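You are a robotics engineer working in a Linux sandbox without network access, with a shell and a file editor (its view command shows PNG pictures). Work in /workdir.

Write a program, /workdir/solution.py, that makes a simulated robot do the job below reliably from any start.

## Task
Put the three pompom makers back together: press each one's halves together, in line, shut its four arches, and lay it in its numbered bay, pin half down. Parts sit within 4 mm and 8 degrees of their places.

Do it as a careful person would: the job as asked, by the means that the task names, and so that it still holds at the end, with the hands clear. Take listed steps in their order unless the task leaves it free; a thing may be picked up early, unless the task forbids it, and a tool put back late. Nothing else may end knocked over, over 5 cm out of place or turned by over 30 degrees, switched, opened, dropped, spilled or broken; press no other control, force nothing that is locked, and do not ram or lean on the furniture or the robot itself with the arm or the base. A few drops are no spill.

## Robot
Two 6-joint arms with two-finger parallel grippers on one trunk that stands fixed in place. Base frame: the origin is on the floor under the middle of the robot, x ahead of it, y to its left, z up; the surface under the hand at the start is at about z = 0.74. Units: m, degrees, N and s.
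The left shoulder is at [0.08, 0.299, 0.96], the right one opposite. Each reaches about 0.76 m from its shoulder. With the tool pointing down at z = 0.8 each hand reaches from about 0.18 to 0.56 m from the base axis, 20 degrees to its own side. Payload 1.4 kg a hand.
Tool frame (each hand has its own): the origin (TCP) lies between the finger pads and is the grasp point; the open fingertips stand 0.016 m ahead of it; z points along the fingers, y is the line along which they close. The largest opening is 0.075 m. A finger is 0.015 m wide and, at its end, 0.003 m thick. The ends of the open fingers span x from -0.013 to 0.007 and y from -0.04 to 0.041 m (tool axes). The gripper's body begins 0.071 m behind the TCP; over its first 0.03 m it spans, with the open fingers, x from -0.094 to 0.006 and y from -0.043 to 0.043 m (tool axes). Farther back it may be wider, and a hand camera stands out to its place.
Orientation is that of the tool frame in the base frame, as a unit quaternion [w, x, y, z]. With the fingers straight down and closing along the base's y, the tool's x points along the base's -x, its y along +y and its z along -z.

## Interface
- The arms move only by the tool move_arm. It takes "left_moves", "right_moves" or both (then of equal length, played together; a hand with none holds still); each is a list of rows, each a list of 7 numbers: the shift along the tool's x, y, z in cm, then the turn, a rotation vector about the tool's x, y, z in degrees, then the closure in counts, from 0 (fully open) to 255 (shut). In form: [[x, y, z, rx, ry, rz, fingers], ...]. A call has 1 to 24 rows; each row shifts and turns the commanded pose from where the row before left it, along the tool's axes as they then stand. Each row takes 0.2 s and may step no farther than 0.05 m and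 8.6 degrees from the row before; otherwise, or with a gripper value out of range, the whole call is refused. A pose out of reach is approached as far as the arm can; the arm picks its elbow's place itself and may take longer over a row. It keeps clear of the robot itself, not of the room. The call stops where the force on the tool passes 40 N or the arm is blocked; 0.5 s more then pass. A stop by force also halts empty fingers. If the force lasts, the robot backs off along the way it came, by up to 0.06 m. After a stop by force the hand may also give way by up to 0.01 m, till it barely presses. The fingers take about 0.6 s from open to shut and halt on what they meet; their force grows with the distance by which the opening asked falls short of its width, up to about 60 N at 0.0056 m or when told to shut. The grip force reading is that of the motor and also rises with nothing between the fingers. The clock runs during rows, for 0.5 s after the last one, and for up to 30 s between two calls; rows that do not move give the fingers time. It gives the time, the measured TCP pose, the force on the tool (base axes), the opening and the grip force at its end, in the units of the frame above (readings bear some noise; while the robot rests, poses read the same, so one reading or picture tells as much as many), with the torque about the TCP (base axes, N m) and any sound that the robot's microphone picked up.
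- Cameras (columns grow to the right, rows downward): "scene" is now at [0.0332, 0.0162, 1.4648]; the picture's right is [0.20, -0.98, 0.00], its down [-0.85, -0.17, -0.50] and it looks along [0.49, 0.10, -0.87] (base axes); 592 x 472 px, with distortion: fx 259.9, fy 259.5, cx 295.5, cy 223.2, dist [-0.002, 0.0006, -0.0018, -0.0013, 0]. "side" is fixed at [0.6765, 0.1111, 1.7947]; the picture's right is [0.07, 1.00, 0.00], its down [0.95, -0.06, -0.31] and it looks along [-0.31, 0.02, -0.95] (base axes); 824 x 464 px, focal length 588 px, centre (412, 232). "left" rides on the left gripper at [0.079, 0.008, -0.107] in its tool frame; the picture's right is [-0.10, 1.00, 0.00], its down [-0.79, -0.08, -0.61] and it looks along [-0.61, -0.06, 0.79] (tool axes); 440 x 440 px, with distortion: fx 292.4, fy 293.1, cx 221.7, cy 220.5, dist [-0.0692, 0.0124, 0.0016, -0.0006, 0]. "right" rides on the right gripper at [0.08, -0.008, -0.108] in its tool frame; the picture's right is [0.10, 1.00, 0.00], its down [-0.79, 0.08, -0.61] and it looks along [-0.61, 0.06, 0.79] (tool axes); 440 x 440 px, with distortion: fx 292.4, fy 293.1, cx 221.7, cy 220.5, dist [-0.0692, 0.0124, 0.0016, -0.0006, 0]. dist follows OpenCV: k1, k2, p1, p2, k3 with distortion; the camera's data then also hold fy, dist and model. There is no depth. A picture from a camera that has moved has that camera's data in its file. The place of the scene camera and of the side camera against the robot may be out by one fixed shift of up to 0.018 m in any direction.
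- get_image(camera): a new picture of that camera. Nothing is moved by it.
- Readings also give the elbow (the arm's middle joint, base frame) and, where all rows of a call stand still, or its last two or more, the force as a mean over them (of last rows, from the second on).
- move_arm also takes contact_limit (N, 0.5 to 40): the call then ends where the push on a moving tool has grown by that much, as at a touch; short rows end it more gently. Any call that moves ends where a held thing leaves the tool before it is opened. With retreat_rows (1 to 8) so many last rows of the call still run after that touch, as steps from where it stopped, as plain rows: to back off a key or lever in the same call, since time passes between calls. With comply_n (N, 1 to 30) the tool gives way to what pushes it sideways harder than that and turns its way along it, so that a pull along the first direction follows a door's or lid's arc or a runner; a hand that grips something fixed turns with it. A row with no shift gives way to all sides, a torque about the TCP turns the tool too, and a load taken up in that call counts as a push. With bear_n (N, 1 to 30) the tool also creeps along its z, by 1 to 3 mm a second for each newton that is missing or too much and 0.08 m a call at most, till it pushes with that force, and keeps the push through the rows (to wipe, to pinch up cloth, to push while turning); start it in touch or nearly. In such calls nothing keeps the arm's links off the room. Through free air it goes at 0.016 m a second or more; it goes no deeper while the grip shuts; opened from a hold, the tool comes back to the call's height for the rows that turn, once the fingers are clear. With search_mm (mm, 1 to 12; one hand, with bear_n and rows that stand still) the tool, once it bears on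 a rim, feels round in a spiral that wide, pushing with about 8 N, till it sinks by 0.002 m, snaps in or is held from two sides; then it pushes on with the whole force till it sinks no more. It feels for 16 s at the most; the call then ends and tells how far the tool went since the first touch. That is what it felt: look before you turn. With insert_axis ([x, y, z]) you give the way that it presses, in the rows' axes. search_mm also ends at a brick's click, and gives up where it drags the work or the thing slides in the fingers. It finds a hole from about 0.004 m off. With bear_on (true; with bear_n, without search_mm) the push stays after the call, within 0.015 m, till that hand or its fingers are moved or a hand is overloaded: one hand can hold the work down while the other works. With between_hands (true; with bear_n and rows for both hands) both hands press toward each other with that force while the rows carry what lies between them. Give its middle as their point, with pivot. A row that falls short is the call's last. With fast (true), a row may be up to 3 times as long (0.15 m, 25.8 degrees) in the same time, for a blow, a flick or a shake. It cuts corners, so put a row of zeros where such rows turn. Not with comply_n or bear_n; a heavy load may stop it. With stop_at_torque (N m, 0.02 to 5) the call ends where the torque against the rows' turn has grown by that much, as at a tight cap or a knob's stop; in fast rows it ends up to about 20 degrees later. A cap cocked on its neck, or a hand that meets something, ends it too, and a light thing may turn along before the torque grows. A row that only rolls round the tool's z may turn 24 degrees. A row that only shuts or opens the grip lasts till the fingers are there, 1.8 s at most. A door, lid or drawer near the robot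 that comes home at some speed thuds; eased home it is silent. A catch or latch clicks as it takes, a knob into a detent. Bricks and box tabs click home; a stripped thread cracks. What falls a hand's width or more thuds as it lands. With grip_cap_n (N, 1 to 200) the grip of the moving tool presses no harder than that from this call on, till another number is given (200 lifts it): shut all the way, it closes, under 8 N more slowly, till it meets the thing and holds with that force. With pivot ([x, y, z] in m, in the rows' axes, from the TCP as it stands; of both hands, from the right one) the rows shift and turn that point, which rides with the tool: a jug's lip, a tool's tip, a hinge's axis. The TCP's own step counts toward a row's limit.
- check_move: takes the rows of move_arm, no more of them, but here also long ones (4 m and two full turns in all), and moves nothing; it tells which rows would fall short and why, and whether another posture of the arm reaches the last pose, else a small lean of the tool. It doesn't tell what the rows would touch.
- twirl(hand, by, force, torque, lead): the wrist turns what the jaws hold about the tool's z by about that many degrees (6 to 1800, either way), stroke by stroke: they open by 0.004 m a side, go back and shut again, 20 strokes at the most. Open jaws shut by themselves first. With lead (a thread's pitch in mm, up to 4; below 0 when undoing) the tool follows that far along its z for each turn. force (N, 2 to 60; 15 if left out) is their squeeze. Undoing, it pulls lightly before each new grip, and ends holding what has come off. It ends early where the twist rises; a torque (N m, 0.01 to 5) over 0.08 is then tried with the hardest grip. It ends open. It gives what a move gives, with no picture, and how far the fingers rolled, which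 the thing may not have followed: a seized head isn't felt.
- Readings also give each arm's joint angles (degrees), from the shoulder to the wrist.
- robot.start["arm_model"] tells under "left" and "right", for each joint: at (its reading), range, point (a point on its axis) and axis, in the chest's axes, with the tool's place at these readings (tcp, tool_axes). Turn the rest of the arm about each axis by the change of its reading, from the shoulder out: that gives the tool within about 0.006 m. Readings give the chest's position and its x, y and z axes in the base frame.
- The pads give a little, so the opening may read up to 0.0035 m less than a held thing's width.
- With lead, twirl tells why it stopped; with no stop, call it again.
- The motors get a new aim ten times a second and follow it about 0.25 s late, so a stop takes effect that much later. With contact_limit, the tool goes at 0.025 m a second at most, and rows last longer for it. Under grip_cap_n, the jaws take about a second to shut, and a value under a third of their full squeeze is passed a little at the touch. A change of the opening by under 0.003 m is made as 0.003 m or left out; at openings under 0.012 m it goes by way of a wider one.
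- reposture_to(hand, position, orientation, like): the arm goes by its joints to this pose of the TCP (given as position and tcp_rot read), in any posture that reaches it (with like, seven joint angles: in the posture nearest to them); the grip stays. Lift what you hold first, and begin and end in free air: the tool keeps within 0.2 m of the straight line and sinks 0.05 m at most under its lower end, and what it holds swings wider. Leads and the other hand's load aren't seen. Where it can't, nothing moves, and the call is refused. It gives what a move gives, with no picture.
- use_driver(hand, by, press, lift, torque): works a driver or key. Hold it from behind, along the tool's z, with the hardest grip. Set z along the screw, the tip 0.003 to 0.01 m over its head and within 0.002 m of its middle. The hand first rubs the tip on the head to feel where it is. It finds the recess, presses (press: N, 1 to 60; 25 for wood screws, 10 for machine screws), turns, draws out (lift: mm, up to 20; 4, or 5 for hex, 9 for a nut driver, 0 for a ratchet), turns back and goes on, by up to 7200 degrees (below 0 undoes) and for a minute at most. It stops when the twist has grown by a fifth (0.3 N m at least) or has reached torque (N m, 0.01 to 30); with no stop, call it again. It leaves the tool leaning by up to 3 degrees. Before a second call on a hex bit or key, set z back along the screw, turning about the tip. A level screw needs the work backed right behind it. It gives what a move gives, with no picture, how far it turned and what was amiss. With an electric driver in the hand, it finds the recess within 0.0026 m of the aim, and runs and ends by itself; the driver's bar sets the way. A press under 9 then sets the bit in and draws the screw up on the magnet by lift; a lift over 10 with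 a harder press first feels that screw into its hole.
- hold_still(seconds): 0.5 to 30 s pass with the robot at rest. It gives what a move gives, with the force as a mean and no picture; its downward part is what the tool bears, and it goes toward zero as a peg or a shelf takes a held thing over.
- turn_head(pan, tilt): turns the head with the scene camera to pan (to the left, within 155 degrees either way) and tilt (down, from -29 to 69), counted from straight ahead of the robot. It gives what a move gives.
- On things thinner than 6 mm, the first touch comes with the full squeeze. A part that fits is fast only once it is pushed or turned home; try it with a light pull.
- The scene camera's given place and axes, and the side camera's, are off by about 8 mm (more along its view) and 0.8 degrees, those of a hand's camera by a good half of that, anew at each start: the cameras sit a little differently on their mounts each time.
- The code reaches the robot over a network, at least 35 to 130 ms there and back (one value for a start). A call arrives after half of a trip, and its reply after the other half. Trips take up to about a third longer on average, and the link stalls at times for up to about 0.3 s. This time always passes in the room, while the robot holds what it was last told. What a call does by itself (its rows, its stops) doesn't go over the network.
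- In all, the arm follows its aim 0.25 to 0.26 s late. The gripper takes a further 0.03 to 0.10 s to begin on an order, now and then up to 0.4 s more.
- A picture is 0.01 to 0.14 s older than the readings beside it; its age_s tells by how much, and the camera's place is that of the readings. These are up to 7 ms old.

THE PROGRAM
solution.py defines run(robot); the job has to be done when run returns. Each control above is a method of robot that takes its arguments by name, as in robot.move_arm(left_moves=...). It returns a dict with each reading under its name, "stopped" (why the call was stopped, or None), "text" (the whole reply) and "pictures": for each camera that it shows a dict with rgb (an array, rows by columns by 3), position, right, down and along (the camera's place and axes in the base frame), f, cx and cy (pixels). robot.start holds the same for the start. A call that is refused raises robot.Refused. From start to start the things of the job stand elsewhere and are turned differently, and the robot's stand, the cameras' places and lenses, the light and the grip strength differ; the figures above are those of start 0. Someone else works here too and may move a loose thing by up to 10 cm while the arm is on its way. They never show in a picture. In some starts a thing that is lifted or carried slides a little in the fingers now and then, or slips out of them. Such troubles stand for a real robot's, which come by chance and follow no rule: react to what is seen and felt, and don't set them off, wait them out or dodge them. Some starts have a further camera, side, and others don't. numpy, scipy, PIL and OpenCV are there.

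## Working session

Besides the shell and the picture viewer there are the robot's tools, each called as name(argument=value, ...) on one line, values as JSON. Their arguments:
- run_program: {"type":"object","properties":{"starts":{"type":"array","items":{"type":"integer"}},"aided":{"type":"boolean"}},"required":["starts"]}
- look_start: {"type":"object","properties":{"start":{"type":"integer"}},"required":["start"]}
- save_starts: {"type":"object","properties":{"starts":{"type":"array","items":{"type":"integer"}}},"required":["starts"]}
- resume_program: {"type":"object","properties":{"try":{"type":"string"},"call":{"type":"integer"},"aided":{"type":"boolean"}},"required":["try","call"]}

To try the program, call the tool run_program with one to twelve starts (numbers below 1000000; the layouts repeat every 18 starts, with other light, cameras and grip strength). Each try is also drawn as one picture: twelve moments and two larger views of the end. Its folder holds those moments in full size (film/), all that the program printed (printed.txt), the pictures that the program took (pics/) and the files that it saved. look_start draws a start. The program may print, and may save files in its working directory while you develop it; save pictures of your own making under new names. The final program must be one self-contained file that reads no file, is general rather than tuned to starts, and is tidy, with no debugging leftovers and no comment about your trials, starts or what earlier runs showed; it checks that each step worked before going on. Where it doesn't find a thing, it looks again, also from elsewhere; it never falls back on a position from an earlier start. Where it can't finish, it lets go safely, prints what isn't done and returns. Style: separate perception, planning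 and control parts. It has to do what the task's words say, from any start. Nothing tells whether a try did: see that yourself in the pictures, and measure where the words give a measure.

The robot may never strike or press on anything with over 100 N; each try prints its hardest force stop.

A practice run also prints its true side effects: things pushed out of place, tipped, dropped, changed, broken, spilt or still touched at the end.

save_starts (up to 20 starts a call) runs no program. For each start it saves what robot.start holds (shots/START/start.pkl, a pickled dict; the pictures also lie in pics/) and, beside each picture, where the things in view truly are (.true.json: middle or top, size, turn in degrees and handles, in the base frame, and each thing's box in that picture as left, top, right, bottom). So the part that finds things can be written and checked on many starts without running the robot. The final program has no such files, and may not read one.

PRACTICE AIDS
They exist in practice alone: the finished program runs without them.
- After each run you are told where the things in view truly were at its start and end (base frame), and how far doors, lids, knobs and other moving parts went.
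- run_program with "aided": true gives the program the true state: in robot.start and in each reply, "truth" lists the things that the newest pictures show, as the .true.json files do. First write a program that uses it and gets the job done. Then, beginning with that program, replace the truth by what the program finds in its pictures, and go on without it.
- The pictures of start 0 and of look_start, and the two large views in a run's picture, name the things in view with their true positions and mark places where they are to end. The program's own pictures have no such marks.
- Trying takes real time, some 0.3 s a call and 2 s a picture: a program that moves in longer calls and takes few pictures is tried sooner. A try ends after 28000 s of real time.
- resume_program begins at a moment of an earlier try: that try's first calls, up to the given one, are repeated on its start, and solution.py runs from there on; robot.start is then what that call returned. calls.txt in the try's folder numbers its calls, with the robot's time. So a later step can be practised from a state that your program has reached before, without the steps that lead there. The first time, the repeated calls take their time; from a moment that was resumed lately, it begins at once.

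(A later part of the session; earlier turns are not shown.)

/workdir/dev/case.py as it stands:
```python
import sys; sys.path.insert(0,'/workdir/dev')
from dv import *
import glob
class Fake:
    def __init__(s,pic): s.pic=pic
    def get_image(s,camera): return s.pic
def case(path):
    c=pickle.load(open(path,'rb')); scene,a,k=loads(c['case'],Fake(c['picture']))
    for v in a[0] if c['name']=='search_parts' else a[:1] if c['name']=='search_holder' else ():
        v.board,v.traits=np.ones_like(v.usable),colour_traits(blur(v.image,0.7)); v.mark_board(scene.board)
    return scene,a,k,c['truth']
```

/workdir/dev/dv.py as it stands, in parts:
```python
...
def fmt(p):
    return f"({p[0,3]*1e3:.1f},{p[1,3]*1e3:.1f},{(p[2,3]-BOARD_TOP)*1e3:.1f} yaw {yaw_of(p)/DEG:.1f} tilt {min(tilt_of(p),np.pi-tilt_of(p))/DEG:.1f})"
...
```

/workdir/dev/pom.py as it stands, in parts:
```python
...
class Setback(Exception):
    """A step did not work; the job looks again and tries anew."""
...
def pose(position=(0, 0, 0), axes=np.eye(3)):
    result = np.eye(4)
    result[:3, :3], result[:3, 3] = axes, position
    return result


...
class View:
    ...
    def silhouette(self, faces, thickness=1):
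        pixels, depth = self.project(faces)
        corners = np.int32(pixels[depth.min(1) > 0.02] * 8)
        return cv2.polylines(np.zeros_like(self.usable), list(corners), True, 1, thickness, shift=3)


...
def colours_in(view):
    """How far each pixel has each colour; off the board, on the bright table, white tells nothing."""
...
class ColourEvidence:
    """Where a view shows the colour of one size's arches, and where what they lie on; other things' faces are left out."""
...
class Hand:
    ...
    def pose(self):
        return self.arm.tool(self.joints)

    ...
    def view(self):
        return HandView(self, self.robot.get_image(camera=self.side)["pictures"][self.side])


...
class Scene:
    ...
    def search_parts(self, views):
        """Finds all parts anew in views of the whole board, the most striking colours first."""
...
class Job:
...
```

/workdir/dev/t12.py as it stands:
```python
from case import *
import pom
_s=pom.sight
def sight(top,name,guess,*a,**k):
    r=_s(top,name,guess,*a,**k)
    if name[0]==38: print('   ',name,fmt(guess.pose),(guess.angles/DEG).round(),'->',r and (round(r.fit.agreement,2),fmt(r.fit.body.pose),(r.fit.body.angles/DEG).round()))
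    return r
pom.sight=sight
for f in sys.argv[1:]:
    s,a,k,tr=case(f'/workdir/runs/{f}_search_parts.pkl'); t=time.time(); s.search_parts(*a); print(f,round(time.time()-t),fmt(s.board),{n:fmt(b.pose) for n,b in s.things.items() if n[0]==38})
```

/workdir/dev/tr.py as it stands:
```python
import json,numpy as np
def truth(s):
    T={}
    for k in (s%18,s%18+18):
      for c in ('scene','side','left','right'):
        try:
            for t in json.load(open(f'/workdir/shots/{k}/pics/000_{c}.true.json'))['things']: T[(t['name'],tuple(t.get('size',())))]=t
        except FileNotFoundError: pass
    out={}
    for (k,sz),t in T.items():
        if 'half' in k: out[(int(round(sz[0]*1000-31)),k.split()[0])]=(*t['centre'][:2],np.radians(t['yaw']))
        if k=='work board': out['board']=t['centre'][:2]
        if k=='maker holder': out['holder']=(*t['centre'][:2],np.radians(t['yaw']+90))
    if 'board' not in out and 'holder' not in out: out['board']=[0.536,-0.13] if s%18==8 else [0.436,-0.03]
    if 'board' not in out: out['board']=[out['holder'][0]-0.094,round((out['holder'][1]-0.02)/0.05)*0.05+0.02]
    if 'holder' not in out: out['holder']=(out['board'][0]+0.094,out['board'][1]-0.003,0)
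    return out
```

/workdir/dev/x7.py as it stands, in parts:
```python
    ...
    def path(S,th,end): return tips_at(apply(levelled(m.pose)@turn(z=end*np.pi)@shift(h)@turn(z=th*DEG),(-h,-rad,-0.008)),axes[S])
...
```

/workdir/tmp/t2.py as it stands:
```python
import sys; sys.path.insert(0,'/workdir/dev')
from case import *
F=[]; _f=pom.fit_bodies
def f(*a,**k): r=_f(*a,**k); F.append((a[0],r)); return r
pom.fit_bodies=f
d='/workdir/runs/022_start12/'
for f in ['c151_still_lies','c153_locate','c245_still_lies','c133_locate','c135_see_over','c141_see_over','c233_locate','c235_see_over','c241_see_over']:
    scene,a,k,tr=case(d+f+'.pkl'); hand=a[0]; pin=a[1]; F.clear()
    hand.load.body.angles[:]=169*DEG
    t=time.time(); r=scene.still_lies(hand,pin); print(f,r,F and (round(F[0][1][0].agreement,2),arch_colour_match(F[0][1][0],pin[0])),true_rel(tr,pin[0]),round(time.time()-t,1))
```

```bash
cd /workdir; cp solution.py tmp/sol_031.py; cat > solution.py <<'EOF'
import sys; sys.path.insert(0,'/workdir/dev')
import pom
pom.MAX_SETBACKS=2
def stop(self): raise pom.Setback('stop')
pom.Job.finish_one=stop
from full import run
EOF
```

```text
(no output)
```

run_program(starts=[164,182,200], aided=true)

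```text
start 164: the program ran to its end; ended at 154 s after 40 calls; force stops 0; side effects: none; picture: runs/032_start164/film.png
truly, at the start (base frame, m): pin half middle [0.37, 0.116, 0.762], turned 16.0 degrees; pin half middle [0.409, 0.299, 0.762], turned 18.0 degrees; pin half middle [0.39, 0.206, 0.762], turned 174.0 degrees; socket half middle [0.38, -0.526, 0.755], turned 125.0 degrees; socket half middle [0.302, -0.108, 0.757], turned -121.0 degrees; socket half middle [0.339, -0.368, 0.757], turned 8.0 degrees; teal second upper arch middle [0.334, -0.051, 0.754], turned to 170.0 degrees (shut 0.0, open 180.0); teal first upper arch middle [0.269, -0.165, 0.754], turned to 168.0 degrees (shut 0.0, open 180.0); work board middle [0.386, -0.08, 0.744], turned -90.0 degrees; blue first lower arch middle [0.314, 0.213, 0.761], turned to 168.0 degrees (shut 0.0, open 180.0); white second lower arch middle [0.317, 0.101, 0.76], turned to 168.0 degrees (shut 0.0, open 180.0); white first lower arch middle [0.422, 0.133, 0.76], turned to 172.0 degrees (shut 0.0, open 180.0); teal second lower arch middle [0.347, 0.277, 0.76], turned to 169.0 degrees (shut 0.0, open 180.0); maker holder middle [0.48, -0.083, 0.759], turned -90.0 degrees; blue second lower arch middle [0.466, 0.201, 0.761], turned to 170.0 degrees (shut 0.0, open 180.0); teal first lower arch middle [0.47, 0.321, 0.76], turned to 170.0 degrees (shut 0.0, open 180.0)
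truly, at the end (base frame, m): pin half middle [0.37, 0.116, 0.762], turned 16.0 degrees; pin half middle [0.409, 0.299, 0.762], turned 18.0 degrees; pin half middle [0.39, 0.206, 0.762], turned 174.0 degrees; socket half middle [0.38, -0.526, 0.755], turned 125.0 degrees; socket half middle [0.302, -0.108, 0.757], turned -121.0 degrees; socket half middle [0.339, -0.368, 0.757], turned 8.0 degrees; blue second upper arch middle [0.264, -0.382, 0.754], turned to 169.0 degrees (shut 0.0, open 180.0); white first upper arch middle [0.349, -0.481, 0.756], turned to 166.0 degrees (shut 0.0, open 180.0); teal second lower arch middle [0.347, 0.277, 0.76], turned to 169.0 degrees (shut 0.0, open 180.0); blue first upper arch middle [0.413, -0.354, 0.754], turned to 170.0 degrees (shut 0.0, open 180.0); blue first lower arch middle [0.314, 0.213, 0.761], turned to 168.0 degrees (shut 0.0, open 180.0); white second upper arch middle [0.412, -0.57, 0.748], turned to 171.0 degrees (shut 0.0, open 180.0); teal first lower arch middle [0.47, 0.321, 0.76], turned to 170.0 degrees (shut 0.0, open 180.0); teal first upper arch middle [0.269, -0.165, 0.754], turned to 168.0 degrees (shut 0.0, open 180.0); blue second lower arch middle [0.466, 0.201, 0.761], turned to 170.0 degrees (shut 0.0, open 180.0); white second lower arch middle [0.317, 0.101, 0.76], turned to 168.0 degrees (shut 0.0, open 180.0)
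truly, parts that move: teal second upper arch turns from 0 (shut) to 180 (open) degrees: 170 at the start, 170 to 170 on the way, 170 at the end; teal first upper arch turns from 0 (shut) to 180 (open) degrees: 168 at the start, 168 to 168 on the way, 168 at the end; blue first lower arch turns from 0 (shut) to 180 (open) degrees: 168 at the start, 168 to 168 on the way, 168 at the end; white second lower arch turns from 0 (shut) to 180 (open) degrees: 168 at the start, 168 to 168 on the way, 168 at the end; white first lower arch turns from 0 (shut) to 180 (open) degrees: 172 at the start, 172 to 172 on the way, 172 at the end; teal second lower arch turns from 0 (shut) to 180 (open) degrees: 169 at the start, 169 to 169 on the way, 169 at the end; blue second lower arch turns from 0 (shut) to 180 (open) degrees: 170 at the start, 170 to 170 on the way, 170 at the end; teal first lower arch turns from 0 (shut) to 180 (open) degrees: 170 at the start, 170 to 170 on the way, 170 at the end
#19 Looking again, because stop.
#35 Looking again, because stop.
#40 The 38 mm maker is NOT done.
#40 The 48 mm maker is NOT done.
#40 The 58 mm maker is NOT done.
cpu 82 s, 40 calls, 181 s real, clock 154, rss 309 MB

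start 182: the program ran to its end; ended at 103 s after 39 calls; force stops 0; side effects: none; picture: runs/032_start182/film.png
truly, at the start (base frame, m): pin half middle [0.37, 0.116, 0.762], turned 16.0 degrees; pin half middle [0.409, 0.299, 0.762], turned 18.0 degrees; pin half middle [0.39, 0.206, 0.762], turned 174.0 degrees; socket half middle [0.38, -0.526, 0.755], turned 125.0 degrees; socket half middle [0.302, -0.108, 0.757], turned -121.0 degrees; socket half middle [0.339, -0.368, 0.757], turned 8.0 degrees; blue first lower arch middle [0.314, 0.213, 0.761], turned to 168.0 degrees (shut 0.0, open 180.0); teal second lower arch middle [0.347, 0.277, 0.76], turned to 169.0 degrees (shut 0.0, open 180.0); blue second upper arch middle [0.264, -0.382, 0.754], turned to 169.0 degrees (shut 0.0, open 180.0); white first upper arch middle [0.349, -0.481, 0.756], turned to 166.0 degrees (shut 0.0, open 180.0); white second lower arch middle [0.317, 0.101, 0.76], turned to 168.0 degrees (shut 0.0, open 180.0); white first lower arch middle [0.422, 0.133, 0.76], turned to 172.0 degrees (shut 0.0, open 180.0); blue second lower arch middle [0.466, 0.201, 0.761], turned to 170.0 degrees (shut 0.0, open 180.0); blue first upper arch middle [0.413, -0.354, 0.754], turned to 170.0 degrees (shut 0.0, open 180.0); teal first lower arch middle [0.47, 0.321, 0.76], turned to 170.0 degrees (shut 0.0, open 180.0); white second upper arch middle [0.412, -0.57, 0.748], turned to 171.0 degrees (shut 0.0, open 180.0)
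truly, at the end (base frame, m): pin half middle [0.37, 0.116, 0.762], turned 16.0 degrees; pin half middle [0.409, 0.299, 0.762], turned 18.0 degrees; pin half middle [0.39, 0.206, 0.762], turned 174.0 degrees; socket half middle [0.38, -0.526, 0.755], turned 125.0 degrees; socket half middle [0.302, -0.108, 0.757], turned -121.0 degrees; socket half middle [0.339, -0.368, 0.757], turned 8.0 degrees; blue second upper arch middle [0.264, -0.382, 0.754], turned to 169.0 degrees (shut 0.0, open 180.0); white first upper arch middle [0.349, -0.481, 0.756], turned to 166.0 degrees (shut 0.0, open 180.0); teal second lower arch middle [0.347, 0.277, 0.76], turned to 169.0 degrees (shut 0.0, open 180.0); blue first upper arch middle [0.413, -0.354, 0.754], turned to 170.0 degrees (shut 0.0, open 180.0); blue first lower arch middle [0.314, 0.213, 0.761], turned to 168.0 degrees (shut 0.0, open 180.0); white second upper arch middle [0.412, -0.57, 0.748], turned to 171.0 degrees (shut 0.0, open 180.0); teal first upper arch middle [0.269, -0.165, 0.754], turned to 168.0 degrees (shut 0.0, open 180.0); teal first lower arch middle [0.47, 0.321, 0.76], turned to 170.0 degrees (shut 0.0, open 180.0); blue second lower arch middle [0.466, 0.201, 0.761], turned to 170.0 degrees (shut 0.0, open 180.0); white second lower arch middle [0.317, 0.101, 0.76], turned to 168.0 degrees (shut 0.0, open 180.0)
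truly, parts that move: blue first lower arch turns from 0 (shut) to 180 (open) degrees: 168 at the start, 168 to 168 on the way, 168 at the end; teal second lower arch turns from 0 (shut) to 180 (open) degrees: 169 at the start, 169 to 169 on the way, 169 at the end; blue second upper arch turns from 0 (shut) to 180 (open) degrees: 169 at the start, 169 to 169 on the way, 169 at the end; white first upper arch turns from 0 (shut) to 180 (open) degrees: 166 at the start, 166 to 166 on the way, 166 at the end; white second lower arch turns from 0 (shut) to 180 (open) degrees: 168 at the start, 168 to 168 on the way, 168 at the end; white first lower arch turns from 0 (shut) to 180 (open) degrees: 172 at the start, 172 to 172 on the way, 172 at the end; blue second lower arch turns from 0 (shut) to 180 (open) degrees: 170 at the start, 170 to 170 on the way, 170 at the end; blue first upper arch turns from 0 (shut) to 180 (open) degrees: 170 at the start, 170 to 170 on the way, 170 at the end
#18 Looking again, because stop.
#34 Looking again, because stop.
#39 The 38 mm maker is NOT done.
#39 The 48 mm maker is NOT done.
#39 The 58 mm maker is NOT done.
cpu 34 s, 39 calls, 109 s real, clock 102, rss 293 MB

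start 200: the program ran to its end; ended at 102 s after 41 calls; force stops 0; side effects: none; picture: runs/032_start200/film.png
truly, at the start (base frame, m): pin half middle [0.37, 0.116, 0.762], turned 16.0 degrees; pin half middle [0.409, 0.299, 0.762], turned 18.0 degrees; pin half middle [0.39, 0.206, 0.762], turned 174.0 degrees; socket half middle [0.38, -0.526, 0.755], turned 125.0 degrees; socket half middle [0.302, -0.108, 0.757], turned -121.0 degrees; socket half middle [0.339, -0.368, 0.757], turned 8.0 degrees; white second lower arch middle [0.317, 0.101, 0.76], turned to 168.0 degrees (shut 0.0, open 180.0); blue second upper arch middle [0.264, -0.382, 0.754], turned to 169.0 degrees (shut 0.0, open 180.0); blue first lower arch middle [0.314, 0.213, 0.761], turned to 168.0 degrees (shut 0.0, open 180.0); white first upper arch middle [0.349, -0.481, 0.756], turned to 166.0 degrees (shut 0.0, open 180.0); white first lower arch middle [0.422, 0.133, 0.76], turned to 172.0 degrees (shut 0.0, open 180.0); teal second lower arch middle [0.347, 0.277, 0.76], turned to 169.0 degrees (shut 0.0, open 180.0); blue first upper arch middle [0.413, -0.354, 0.754], turned to 170.0 degrees (shut 0.0, open 180.0); blue second lower arch middle [0.466, 0.201, 0.761], turned to 170.0 degrees (shut 0.0, open 180.0); teal second upper arch middle [0.334, -0.051, 0.754], turned to 170.0 degrees (shut 0.0, open 180.0); white second upper arch middle [0.412, -0.57, 0.748], turned to 171.0 degrees (shut 0.0, open 180.0)
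truly, at the end (base frame, m): pin half middle [0.37, 0.116, 0.762], turned 16.0 degrees; pin half middle [0.409, 0.299, 0.762], turned 18.0 degrees; pin half middle [0.39, 0.206, 0.762], turned 174.0 degrees; socket half middle [0.38, -0.526, 0.755], turned 125.0 degrees; socket half middle [0.302, -0.108, 0.757], turned -121.0 degrees; socket half middle [0.339, -0.368, 0.757], turned 8.0 degrees; blue second upper arch middle [0.264, -0.382, 0.754], turned to 169.0 degrees (shut 0.0, open 180.0); white first upper arch middle [0.349, -0.481, 0.756], turned to 166.0 degrees (shut 0.0, open 180.0); teal second lower arch middle [0.347, 0.277, 0.76], turned to 169.0 degrees (shut 0.0, open 180.0); blue first upper arch middle [0.413, -0.354, 0.754], turned to 170.0 degrees (shut 0.0, open 180.0); white second upper arch middle [0.412, -0.57, 0.748], turned to 171.0 degrees (shut 0.0, open 180.0); blue first lower arch middle [0.314, 0.213, 0.761], turned to 168.0 degrees (shut 0.0, open 180.0); teal first lower arch middle [0.47, 0.321, 0.76], turned to 170.0 degrees (shut 0.0, open 180.0); teal first upper arch middle [0.269, -0.165, 0.754], turned to 168.0 degrees (shut 0.0, open 180.0); blue second lower arch middle [0.466, 0.201, 0.761], turned to 170.0 degrees (shut 0.0, open 180.0); white second lower arch middle [0.317, 0.101, 0.76], turned to 168.0 degrees (shut 0.0, open 180.0)
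truly, parts that move: white second lower arch turns from 0 (shut) to 180 (open) degrees: 168 at the start, 168 to 168 on the way, 168 at the end; blue second upper arch turns from 0 (shut) to 180 (open) degrees: 169 at the start, 169 to 169 on the way, 169 at the end; blue first lower arch turns from 0 (shut) to 180 (open) degrees: 168 at the start, 168 to 168 on the way, 168 at the end; white first upper arch turns from 0 (shut) to 180 (open) degrees: 166 at the start, 166 to 166 on the way, 166 at the end; white first lower arch turns from 0 (shut) to 180 (open) degrees: 172 at the start, 172 to 172 on the way, 172 at the end; teal second lower arch turns from 0 (shut) to 180 (open) degrees: 169 at the start, 169 to 169 on the way, 169 at the end; blue first upper arch turns from 0 (shut) to 180 (open) degrees: 170 at the start, 170 to 170 on the way, 170 at the end; blue second lower arch turns from 0 (shut) to 180 (open) degrees: 170 at the start, 170 to 170 on the way, 170 at the end
#18 Looking again, because stop.
#35 Looking again, because stop.
#41 The 38 mm maker is NOT done.
#41 The 48 mm maker is NOT done.
#41 The 58 mm maker is NOT done.
cpu 26 s, 41 calls, 102 s real, clock 102, rss 295 MB
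```

```bash
cd /workdir; grep -hE ' board|s38|p38|SURVEY' runs/032*/log.txt | cut -c1-140; cd dev; export OMP_NUM_THREADS=1; python t12.py 032_start164/c019 | cut -c1-170 | head -14
```

```text
#6 t=13  board (376.0,-94.0,0.0 yaw 0.0 tilt 0.0) [0.386, -0.08, 0.744]
#19 t=47 SURVEY (36.9s) 118 fits [0.82, 0.82, 0.89, 0.93, 0.85, 0.85, 0.8, 0.8, 0.78, 0.78, 0.86, 0.86, 0.94, 0.76, 0.77, 0.86, 0.86, 0.96, 
#19 t=47     s38 (381.1,-528.4,-1.9 yaw 124.2 tilt 7.2) [166. 169.] lm1 chi 4.5/0.0 err [ 1.41 -2.11  0.14] -1 tt5
#35 t=118 SURVEY (29.1s) 107 fits [0.93, 0.89, 0.94, 0.85, 0.85, 0.88, 0.97, 0.96, 0.88, 0.76, 0.8, 0.85, 0.78, 0.76, 0.44, 0.44, 0.41, 0.43
#35 t=118     s38 (378.6,-529.0,6.1 yaw 126.1 tilt 6.0) [165. 173.] lm2 chi 4.1/0.8 err [-1.05 -2.63  8.06] 1 tt5
#5 t=6  board (366.0,-86.0,0.0 yaw 0.0 tilt 0.0) None
#18 t=42 SURVEY (13.5s) 26 fits [0.79, 0.79, 0.75, 0.75, 0.9, 0.94, 0.83, 0.83, 0.72, 0.72, 0.78, 0.78, 0.87, 0.95, 0.75, 0.75, 0.83, 0.83, 
#18 t=42     p38 (378.2,114.4,17.6 yaw 15.6 tilt 1.2) [171. 168.] lm1 chi 1.5/0.0 err [ 8.18 -1.64  1.64] -0 tt0
#18 t=42     s38 (379.0,-531.2,-4.2 yaw 124.7 tilt 5.4) [166. 169.] -- err [-0.64 -4.88 -2.16] -0 tt5
#34 t=94 SURVEY (2.0s) 7 fits [0.89, 0.94, 0.94, 0.88, 0.97, 0.84, 0.84]
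#34 t=94     p38 (375.1,116.1,11.2 yaw 15.3 tilt 0.7) [172. 168.] lm2 chi 1.6/0.5 err [ 5.14  0.08 -4.8 ] -1 tt0
#34 t=94     s38 (377.8,-526.2,-3.8 yaw 124.8 tilt 5.4) [166. 170.] -- err [-1.89  0.12 -1.78] -0 tt5
#5 t=7  board (410.0,-64.0,0.0 yaw 0.0 tilt 0.0) None
#18 t=41 SURVEY (12.0s) 24 fits [0.81, 0.81, 0.88, 0.95, 0.86, 0.76, 0.76, 0.8, 0.8, 0.88, 0.95, 0.81, 0.81, 0.85, 0.85, 0.97, 0.65, 0.73, 0
#18 t=41     p38 (378.4,118.3,15.5 yaw 15.3 tilt 0.5) [172. 168.] lm1 chi 0.8/0.0 err [ 8.36  2.29 -0.52] -1 tt0
#18 t=41     s38 (378.3,-526.7,-1.3 yaw 125.3 tilt 8.0) [166. 172.] -- err [-1.33 -0.34  0.65] 0 tt5
#35 t=91 SURVEY (1.9s) 7 fits [0.94, 0.89, 0.95, 0.88, 0.86, 0.86, 0.97]
#35 t=91     p38 (376.2,118.6,15.5 yaw 15.5 tilt 0.5) [172. 168.] lm2 chi 0.8/0.2 err [ 6.23  2.65 -0.47] -1 tt0
#35 t=91     s38 (376.7,-524.5,-0.5 yaw 125.0 tilt 7.9) [166. 170.] -- err [-2.96  1.79  1.47] -0 tt5
    (38, 'pin') (380.0,118.0,16.0 yaw 15.0 tilt 0.0) [169. 169.] -> None
    (38, 'socket') (380.0,118.0,0.0 yaw 15.0 tilt 0.0) [169. 169.] -> None
    (38, 'pin') (380.0,-526.0,16.0 yaw 125.0 tilt 0.0) [169. 169.] -> (0.85, '(378.3,-527.0,14.7 yaw 122.9 tilt 3.1)', array([168., 169.]))
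    (38, 'socket') (380.0,-526.0,0.0 yaw 125.0 tilt 0.0) [169. 169.] -> (0.89, '(379.4,-528.5,-3.9 yaw 124.0 tilt 7.5)', array([166., 169.]))
    (38, 'pin') (360.0,104.0,16.0 yaw 20.0 tilt 0.0) [169.   0.] -> None
    (38, 'socket') (360.0,104.0,0.0 yaw 20.0 tilt 0.0) [169.   0.] -> None
    (38, 'pin') (352.0,-480.0,16.0 yaw 115.0 tilt 0.0) [0. 0.] -> None
    (38, 'socket') (352.0,-480.0,0.0 yaw 115.0 tilt 0.0) [0. 0.] -> None
    (38, 'pin') (436.0,132.0,16.0 yaw 10.0 tilt 0.0) [0. 0.] -> None
    (38, 'socket') (436.0,132.0,0.0 yaw 10.0 tilt 0.0) [0. 0.] -> None
    (38, 'pin') (324.0,106.0,16.0 yaw 0.0 tilt 0.0) [0. 0.] -> None
    (38, 'socket') (324.0,106.0,0.0 yaw 0.0 tilt 0.0) [0. 0.] -> None
    (38, 'maker') (378.0,114.0,16.0 yaw 20.0 tilt 0.0) [170. 150. 170. 150.] -> None
    (38, 'pin') (378.0,114.0,16.0 yaw 20.0 tilt 0.0) [170. 150.] -> None
```

View /workdir/runs/032_start164/s019.jpg

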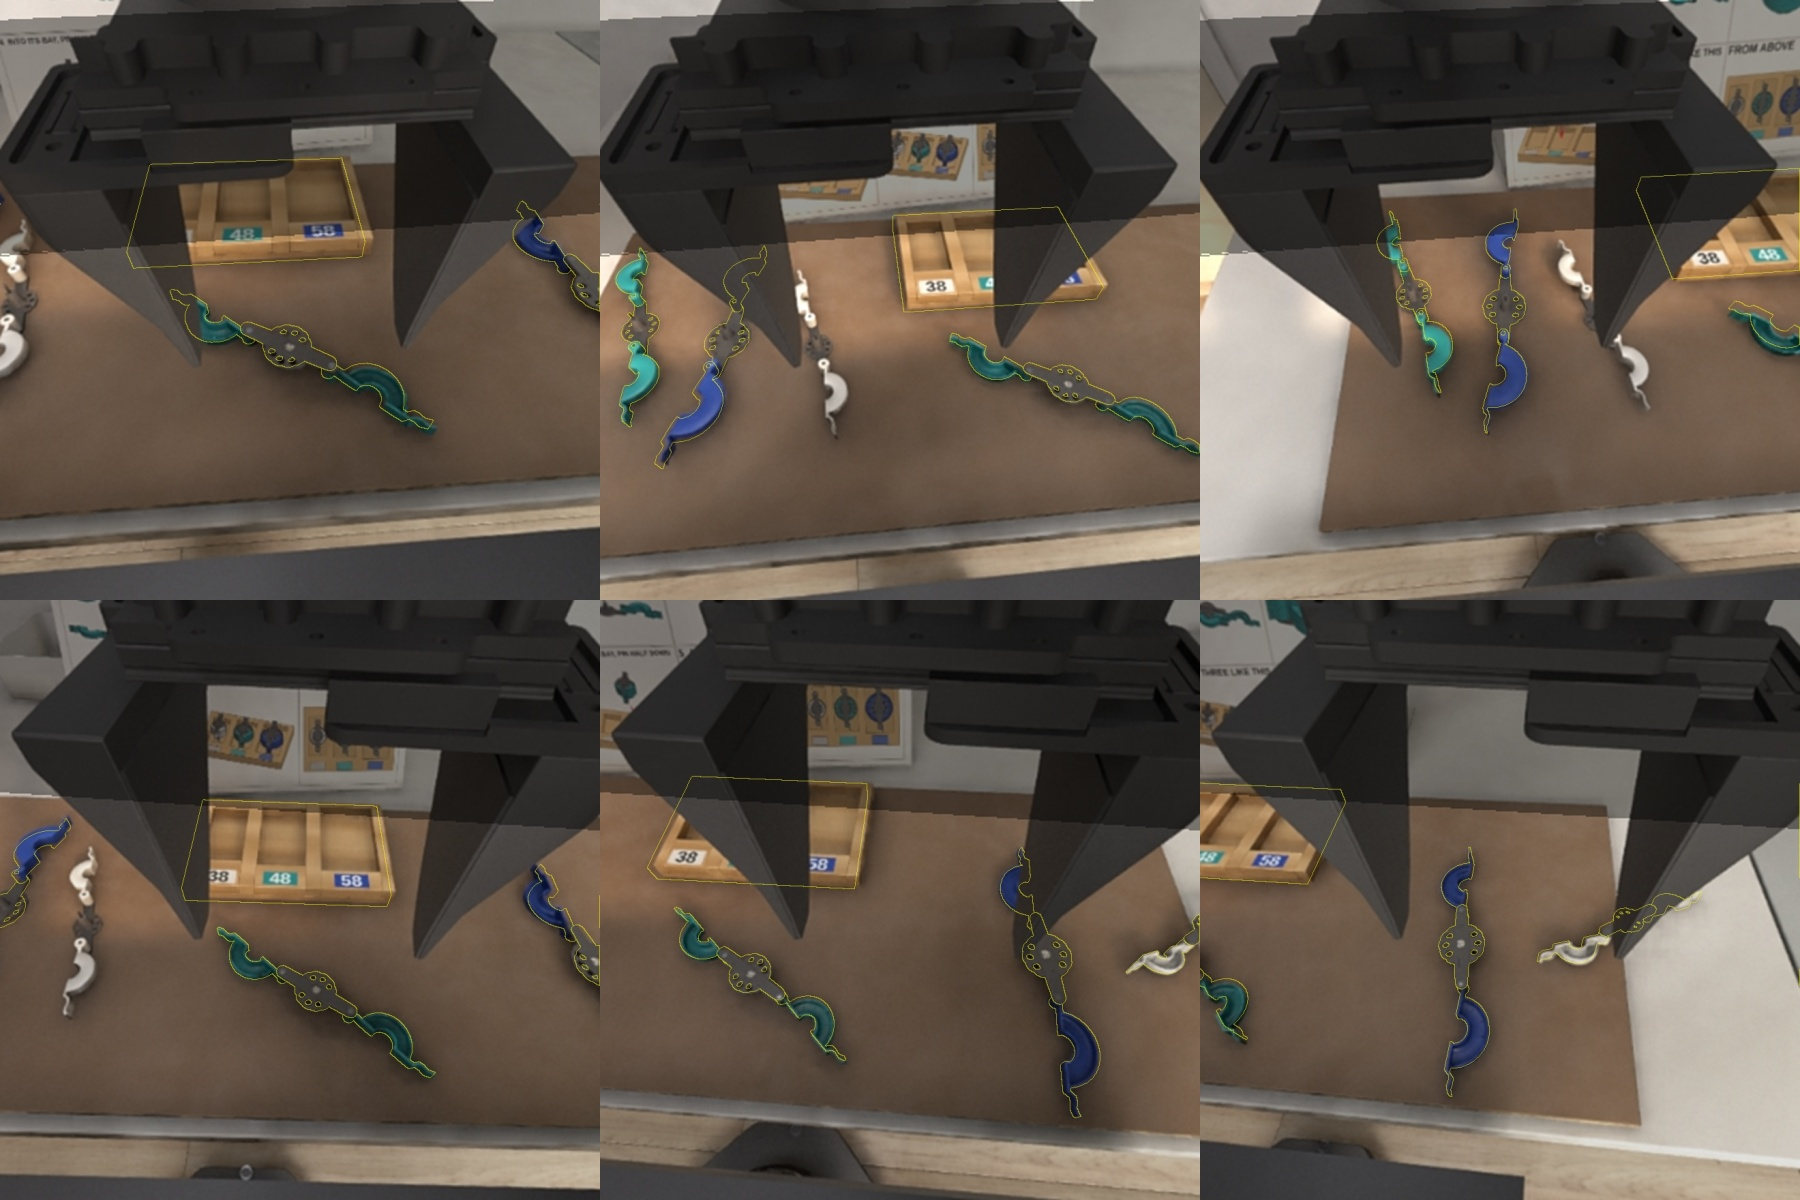

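```bash
cd /workdir/dev; cat > t14.py <<'EOF'
from case import *
import pom
_b=ColourEvidence.bears_out
def b(self,body):
    faces, arches = body.faces(), body.mesh.link > 0
    hub = self.view.silhouette(faces[~arches]) * self.weight
    rest = self.view.silhouette(faces[arches]) * self.weight * (1 - hub)
    av=lambda x,w: float(np.average(x,weights=w+1e-6))
    if abs(body.pose[1,3]-0.116)<0.01: print(fmt(body.pose),'grey',round(av(self.grey,hub),2),'alike',round(av(self.alike,rest),2),'hub traits',np.array([av(self.view.traits[...,k],hub) for k in range(3)]),'arch',np.array([av(self.view.traits[...,k],rest) for k in range(3)]))
    return _b(self,body)
ColourEvidence.bears_out=b
_c=pom.convincing
def c(fit,name,tracked=False):
    if abs(fit.body.pose[1,3]-0.116)<0.01: print('    ',name,round(fit.agreement,2))
    return _c(fit,name,tracked)
pom.convincing=c
s,a,k,tr=case(f'/workdir/runs/{sys.argv[1]}_search_parts.pkl'); s.search_parts(*a)
ims=[]
for v in a[0][1:4]:
    c=colours_in(v); ims.append(np.vstack([v.image[::-1,::-1,::-1],255*np.dstack([c['white'],c['grey'],c['brown']])[::-1,::-1]]))
cv2.imwrite('/workdir/tmp/x.jpg',np.hstack(ims))
EOF
export OMP_NUM_THREADS=1; python t14.py 032_start164/c019 | head -24
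```

```text
(379.1,116.1,16.8 yaw 15.5 tilt 1.2) grey 0.29 alike 0.78 hub traits [ 0.09  0.09 -0.03] arch [0.13 0.11 0.47]
     (38, 'pin') 0.96
(378.7,115.7,17.4 yaw 15.5 tilt 1.3) grey 0.29 alike 0.78 hub traits [ 0.09  0.09 -0.02] arch [0.13 0.11 0.46]
     (38, 'pin') 0.96
(362.7,109.5,27.8 yaw 19.7 tilt 5.9) grey 0.2 alike 0.65 hub traits [0.08 0.08 0.1 ] arch [0.1  0.09 0.44]
     (38, 'pin') 0.82
(369.6,113.7,7.7 yaw 16.2 tilt 6.5) grey 0.2 alike 0.64 hub traits [0.08 0.08 0.1 ] arch [0.1  0.09 0.42]
     (38, 'socket') 0.78
(436.2,124.6,-4.6 yaw 7.1 tilt 2.7) grey 0.02 alike 0.81 hub traits [0.02 0.01 0.22] arch [0.14 0.11 0.5 ]
     (38, 'socket') 0.82
(327.5,110.8,7.6 yaw 5.9 tilt 1.0) grey 0.14 alike 0.26 hub traits [0.1  0.09 0.3 ] arch [0.04 0.04 0.13]
     (38, 'pin') 0.8
(329.0,107.4,2.8 yaw 5.3 tilt 2.1) grey 0.11 alike 0.46 hub traits [0.09 0.08 0.26] arch [0.07 0.06 0.24]
     (38, 'pin') 0.78
(335.1,115.2,-19.1 yaw 11.6 tilt 4.5) grey 0.1 alike 0.43 hub traits [0.09 0.08 0.34] arch [0.08 0.07 0.15]
     (38, 'socket') 0.64
(379.2,116.2,16.6 yaw 15.5 tilt 1.1) grey 0.29 alike 0.79 hub traits [ 0.09  0.09 -0.03] arch [0.13 0.11 0.47]
     (38, 'pin') 0.96
(379.2,116.2,16.6 yaw 15.5 tilt 1.2) grey 0.29 alike 0.79 hub traits [ 0.09  0.09 -0.03] arch [0.13 0.11 0.47]
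     (38, 'pin') 0.96
(378.1,109.6,-2.1 yaw 24.9 tilt 13.2) grey 0.25 alike 0.6 hub traits [ 0.07  0.07 -0.09] arch [0.1  0.08 0.38]
     (38, 'socket') 0.71[ WARN:0@61.811] global loadsave.cpp:1063 imwrite_ Unsupported depth image for selected encoder is fallbacked to CV_8U.
```

View /workdir/tmp/x.jpg

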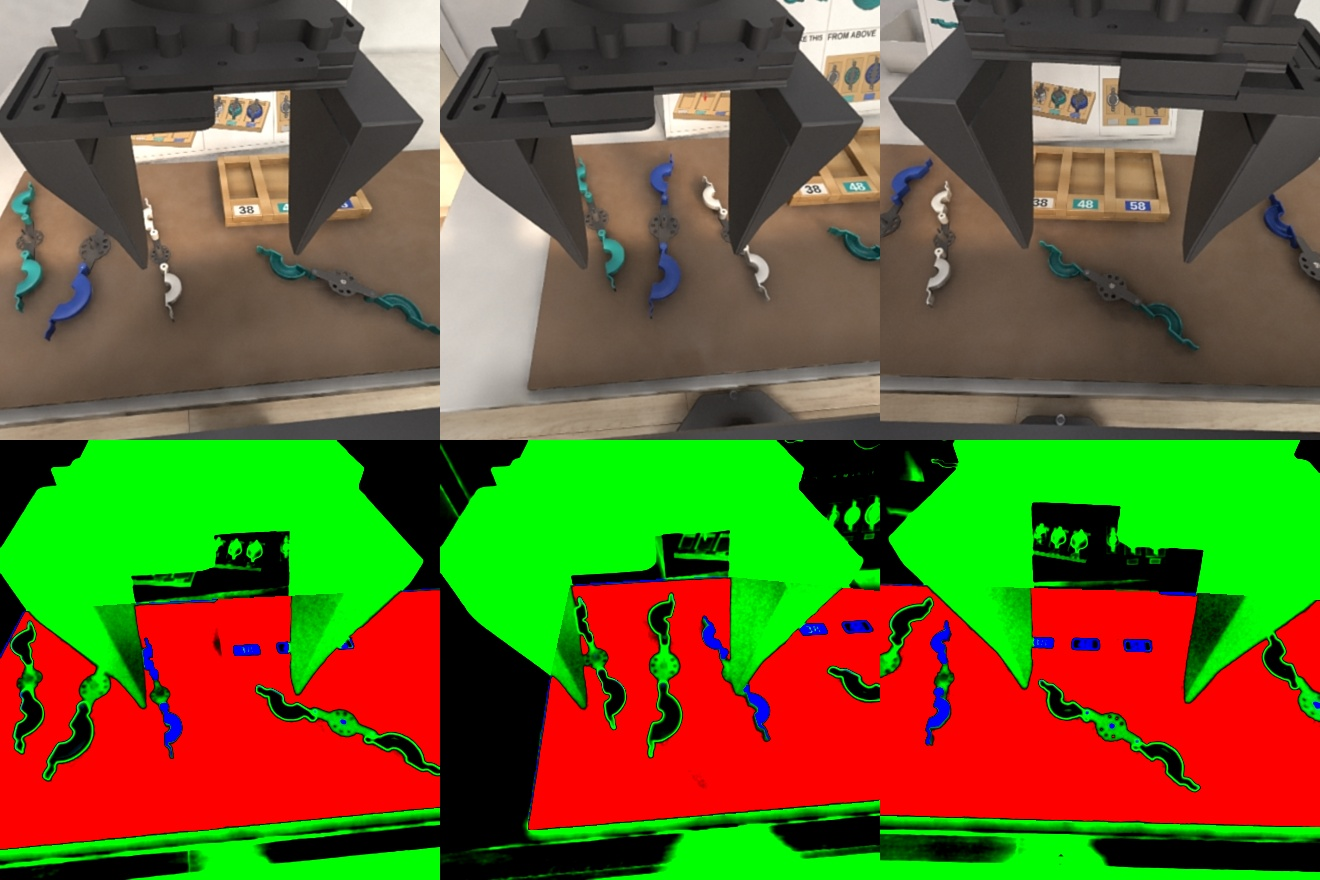

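```bash
cd /workdir/dev; cat t2.py; cat dry.py | head -60
```

```text
"""Re-runs saved cases of all kinds; prints what is off."""
from case import *
import full, pom
from full import FITS, err, short, G, true_pose
class R: n=0; last={}
def angerr(name,body):
    a=full.angles(name[0])
    if a=='': return 0
    a=np.array(a); a=a[:2] if name[1]=='pin' else a[2:] if name[1]=='socket' else a
    b=body.angles/DEG; return min(np.abs(a-b).max(),np.abs(a-b.reshape(-1,2)[:,::-1].ravel()).max(),*( [np.abs(np.sort(a)-np.sort(b)).max()] ))
def off(name,b):
    t=true_pose(name)
    if t is None: return ''
    e=np.linalg.norm(t[0]-b.pose[:3,3])>(0.025 if '104' in G['path'] else 0.012) or abs((yaw_of(b.pose)/DEG-t[1]+90)%180-90)>4 or (name!=HOLDER and angerr(name,b)>13)
    return f'{short(name)} {err(name,b.pose)} {(b.angles/DEG).round()} {name!=HOLDER and full.angles(name[0])}; ' if e else ''
def one(path):
    s,a,k,tr=case(path); r=R(); r.truth=tr; G['robot']=r; G['path']=path.split('/')[-2]; G['log']=open('/dev/null','w'); FITS.clear()
    kind=path.split('/')[-1][5:-4]; t=time.time(); tag=path.split('/')[-2][4:]+' '+path.split('/')[-1][:-4]
    try: out=getattr(Scene,kind).__wrapped__(s,*a,**k); msg=''
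    except Setback as e: msg=f'FAIL {e} '
    ag=' '.join('/'.join(f'{f.agreement:.2f}' for f in e[2]) for e in FITS)
    if kind=='search_parts': msg+=''.join(off(n,b) for n,b in s.things.items())+'|'+' '.join(map(short,s.things))+f'| {len(FITS)} fits'; ag=''
    if kind=='locate' and not msg: msg=off(a[1],s.things[a[1]])
    if kind=='search_holder': msg=off(HOLDER,s.things[HOLDER]) if out else 'not found'
    if kind=='see_load' and not msg: msg=off(a[0].load.name,a[0].carried)
    if kind=='still_lies': msg=f'{out} {full.rel(a[1][0])}'
    if msg or time.time()-t>4: print(tag,f'{time.time()-t:.1f}s',msg,ag,flush=True)
if __name__=='__main__':
    files=sorted(f for pat in sys.argv[2:] for f in glob.glob('/workdir/runs/'+pat)); part=sys.argv[1]
    for f in files if part=='-' else files[int(part)::2]: one(f)
"""Kinematic dry run of the planner on true or random layouts."""
import sys; sys.path.insert(0,'/workdir/dev')
from dv import *
from tr import truth
class Rb: pass
def layout(s,rng):
    T=truth(s); board=level(*T['board'],BOARD_TOP,0)
    things={HOLDER:Body(holder_mesh(),level(*T['holder'][:2],BOARD_TOP,T['holder'][2]))}
    for k,v in T.items():
        if isinstance(k,tuple): things[k]=Body(part_mesh(*k),level(v[0],v[1],BOARD_TOP+REST[k[1]],v[2]),[WIDE_OPEN]*2)
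    if s>=18:
        for k in list(things):
            for _ in range(50):
                b=things[k]; r=0.1 if k!=HOLDER else 0.05*(rng.random()<0.4)
                c=b.at(shift(*rng.uniform(-r,r,2)*0.7)@b.pose@turn(z=rng.uniform(-1,1)*(1.0 if k!=HOLDER else r*3)))
                g=Ground(board,{n:t for n,t in things.items() if n!=k})
                if min(g.rooms(apply(c.pose,footprint(c))).values())>0.008 and on_board(board,c.pose[:3,3],0.01 if k!=HOLDER else 0.07): things[k]=c; break
    return board,things
def dry(s):
    rng=np.random.default_rng(s); rb=Rb(); rb.start=pickle.load(open(f'/workdir/shots/{s%36}/start.pkl','rb'))
    hands=[Hand(rb,x) for x in SIDES]; board,things=layout(s,rng); out=[]; t0=time.time()
    P=lambda: Planner(hands,board,things,lambda n: np.zeros(n))
    def bring(name,goal,base=None):
        for _ in range(3):
            t=P().route(name,goal,base); pitch=np.degrees(np.arccos(-t.grip[2,2]))*np.sign(-t.grip[2,0])
            el=min(t.hand.arm.reach(p@t.grip)[2] for p in (things[name].pose,t.path[-1]))/DEG; out.append(f"{name[1][0]}{t.hand.side[0].upper()}{pitch:.0f}:{t.cost:.1f}"+(f"e{el:.0f}" if el<50 else "")+('' if t.final else '>')); things[name]=things[name].at(t.path[-1])
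            if t.final: return
        raise Setback('loop')
    try:
        for h in hands:
            for o in (0.11,0.33):
                if not np.isfinite(strain(h.arm,survey_pose(h,board,o,lambda n: np.zeros(n))[None])[0]): out.append('SURVEY!')
        todo=list(SIZES)
        while todo:
            p=P(); B={z:p.bench(z) for z in todo}; size=min(todo,key=lambda z:B[z].cost); b=B[size]; todo.remove(size)
            if not np.isfinite(b.cost): raise Setback('no bench')
            out.append(f"| {size}@({b.place[0,3]:.2f},{b.place[1,3]:.2f},{yaw_of(b.place)/DEG:.0f}){b.cost:.1f}")
            for n in b.blockers: out.append(f'[{n[0]}'); bring(n,P().aside(n,apply(b.place,sweep_zone(size)))); out[-1]+=']'
            if distance(things[size,'pin'].pose,b.place)>0.002: bring((size,'pin'),b.place)
            bring((size,'socket'),b.place,(size,'pin')); del things[size,'pin'],things[size,'socket']
            things[size,'maker']=Body(part_mesh(size,'maker'),b.place,[0]*4); P().leans_at(size,b.place)
            bring((size,'maker'),bay_pose(things[HOLDER].pose,size),HOLDER)
    except Setback as e: out.append(f'FAIL {e}')
    print(s,f'{time.time()-t0:.0f}s',' '.join(out),flush=True)
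if __name__=='__main__':
    for s in range(*map(int,sys.argv[1:])): dry(s)
```

save_starts(starts=[300,301,302,303,304,305,306,307,308,309,310,311,312,313,314,315,316,317,318,319])

```text
shots/300: start.pkl, pics/000_scene.true.json, pics/000_right.true.json, pics/000_left.true.json, pics/000_side.true.json
shots/301: start.pkl, pics/000_scene.true.json, pics/000_right.true.json, pics/000_left.true.json, pics/000_side.true.json
shots/302: start.pkl, pics/000_scene.true.json, pics/000_right.true.json, pics/000_left.true.json, pics/000_side.true.json
shots/303: start.pkl, pics/000_scene.true.json, pics/000_right.true.json, pics/000_left.true.json, pics/000_side.true.json
shots/304: start.pkl, pics/000_scene.true.json, pics/000_right.true.json, pics/000_left.true.json, pics/000_side.true.json
shots/305: start.pkl, pics/000_scene.true.json, pics/000_right.true.json, pics/000_left.true.json, pics/000_side.true.json
shots/306: start.pkl, pics/000_scene.true.json, pics/000_right.true.json, pics/000_left.true.json, pics/000_side.true.json
shots/307: start.pkl, pics/000_scene.true.json, pics/000_right.true.json, pics/000_left.true.json, pics/000_side.true.json
shots/308: start.pkl, pics/000_scene.true.json, pics/000_right.true.json, pics/000_left.true.json, pics/000_side.true.json
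shots/309: start.pkl, pics/000_scene.true.json, pics/000_right.true.json, pics/000_left.true.json, pics/000_side.true.json
shots/310: start.pkl, pics/000_scene.true.json, pics/000_right.true.json, pics/000_left.true.json, pics/000_side.true.json
shots/311: start.pkl, pics/000_scene.true.json, pics/000_right.true.json, pics/000_left.true.json, pics/000_side.true.json
shots/312: start.pkl, pics/000_scene.true.json, pics/000_right.true.json, pics/000_left.true.json, pics/000_side.true.json
shots/313: start.pkl, pics/000_scene.true.json, pics/000_right.true.json, pics/000_left.true.json, pics/000_side.true.json
shots/314: start.pkl, pics/000_scene.true.json, pics/000_right.true.json, pics/000_left.true.json, pics/000_side.true.json
shots/315: start.pkl, pics/000_scene.true.json, pics/000_right.true.json, pics/000_left.true.json, pics/000_side.true.json
shots/316: start.pkl, pics/000_scene.true.json, pics/000_right.true.json, pics/000_left.true.json, pics/000_side.true.json
shots/317: start.pkl, pics/000_scene.true.json, pics/000_right.true.json, pics/000_left.true.json, pics/000_side.true.json
shots/318: start.pkl, pics/000_scene.true.json, pics/000_right.true.json, pics/000_left.true.json, pics/000_side.true.json
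shots/319: start.pkl, pics/000_scene.true.json, pics/000_right.true.json, pics/000_left.true.json, pics/000_side.true.json
```

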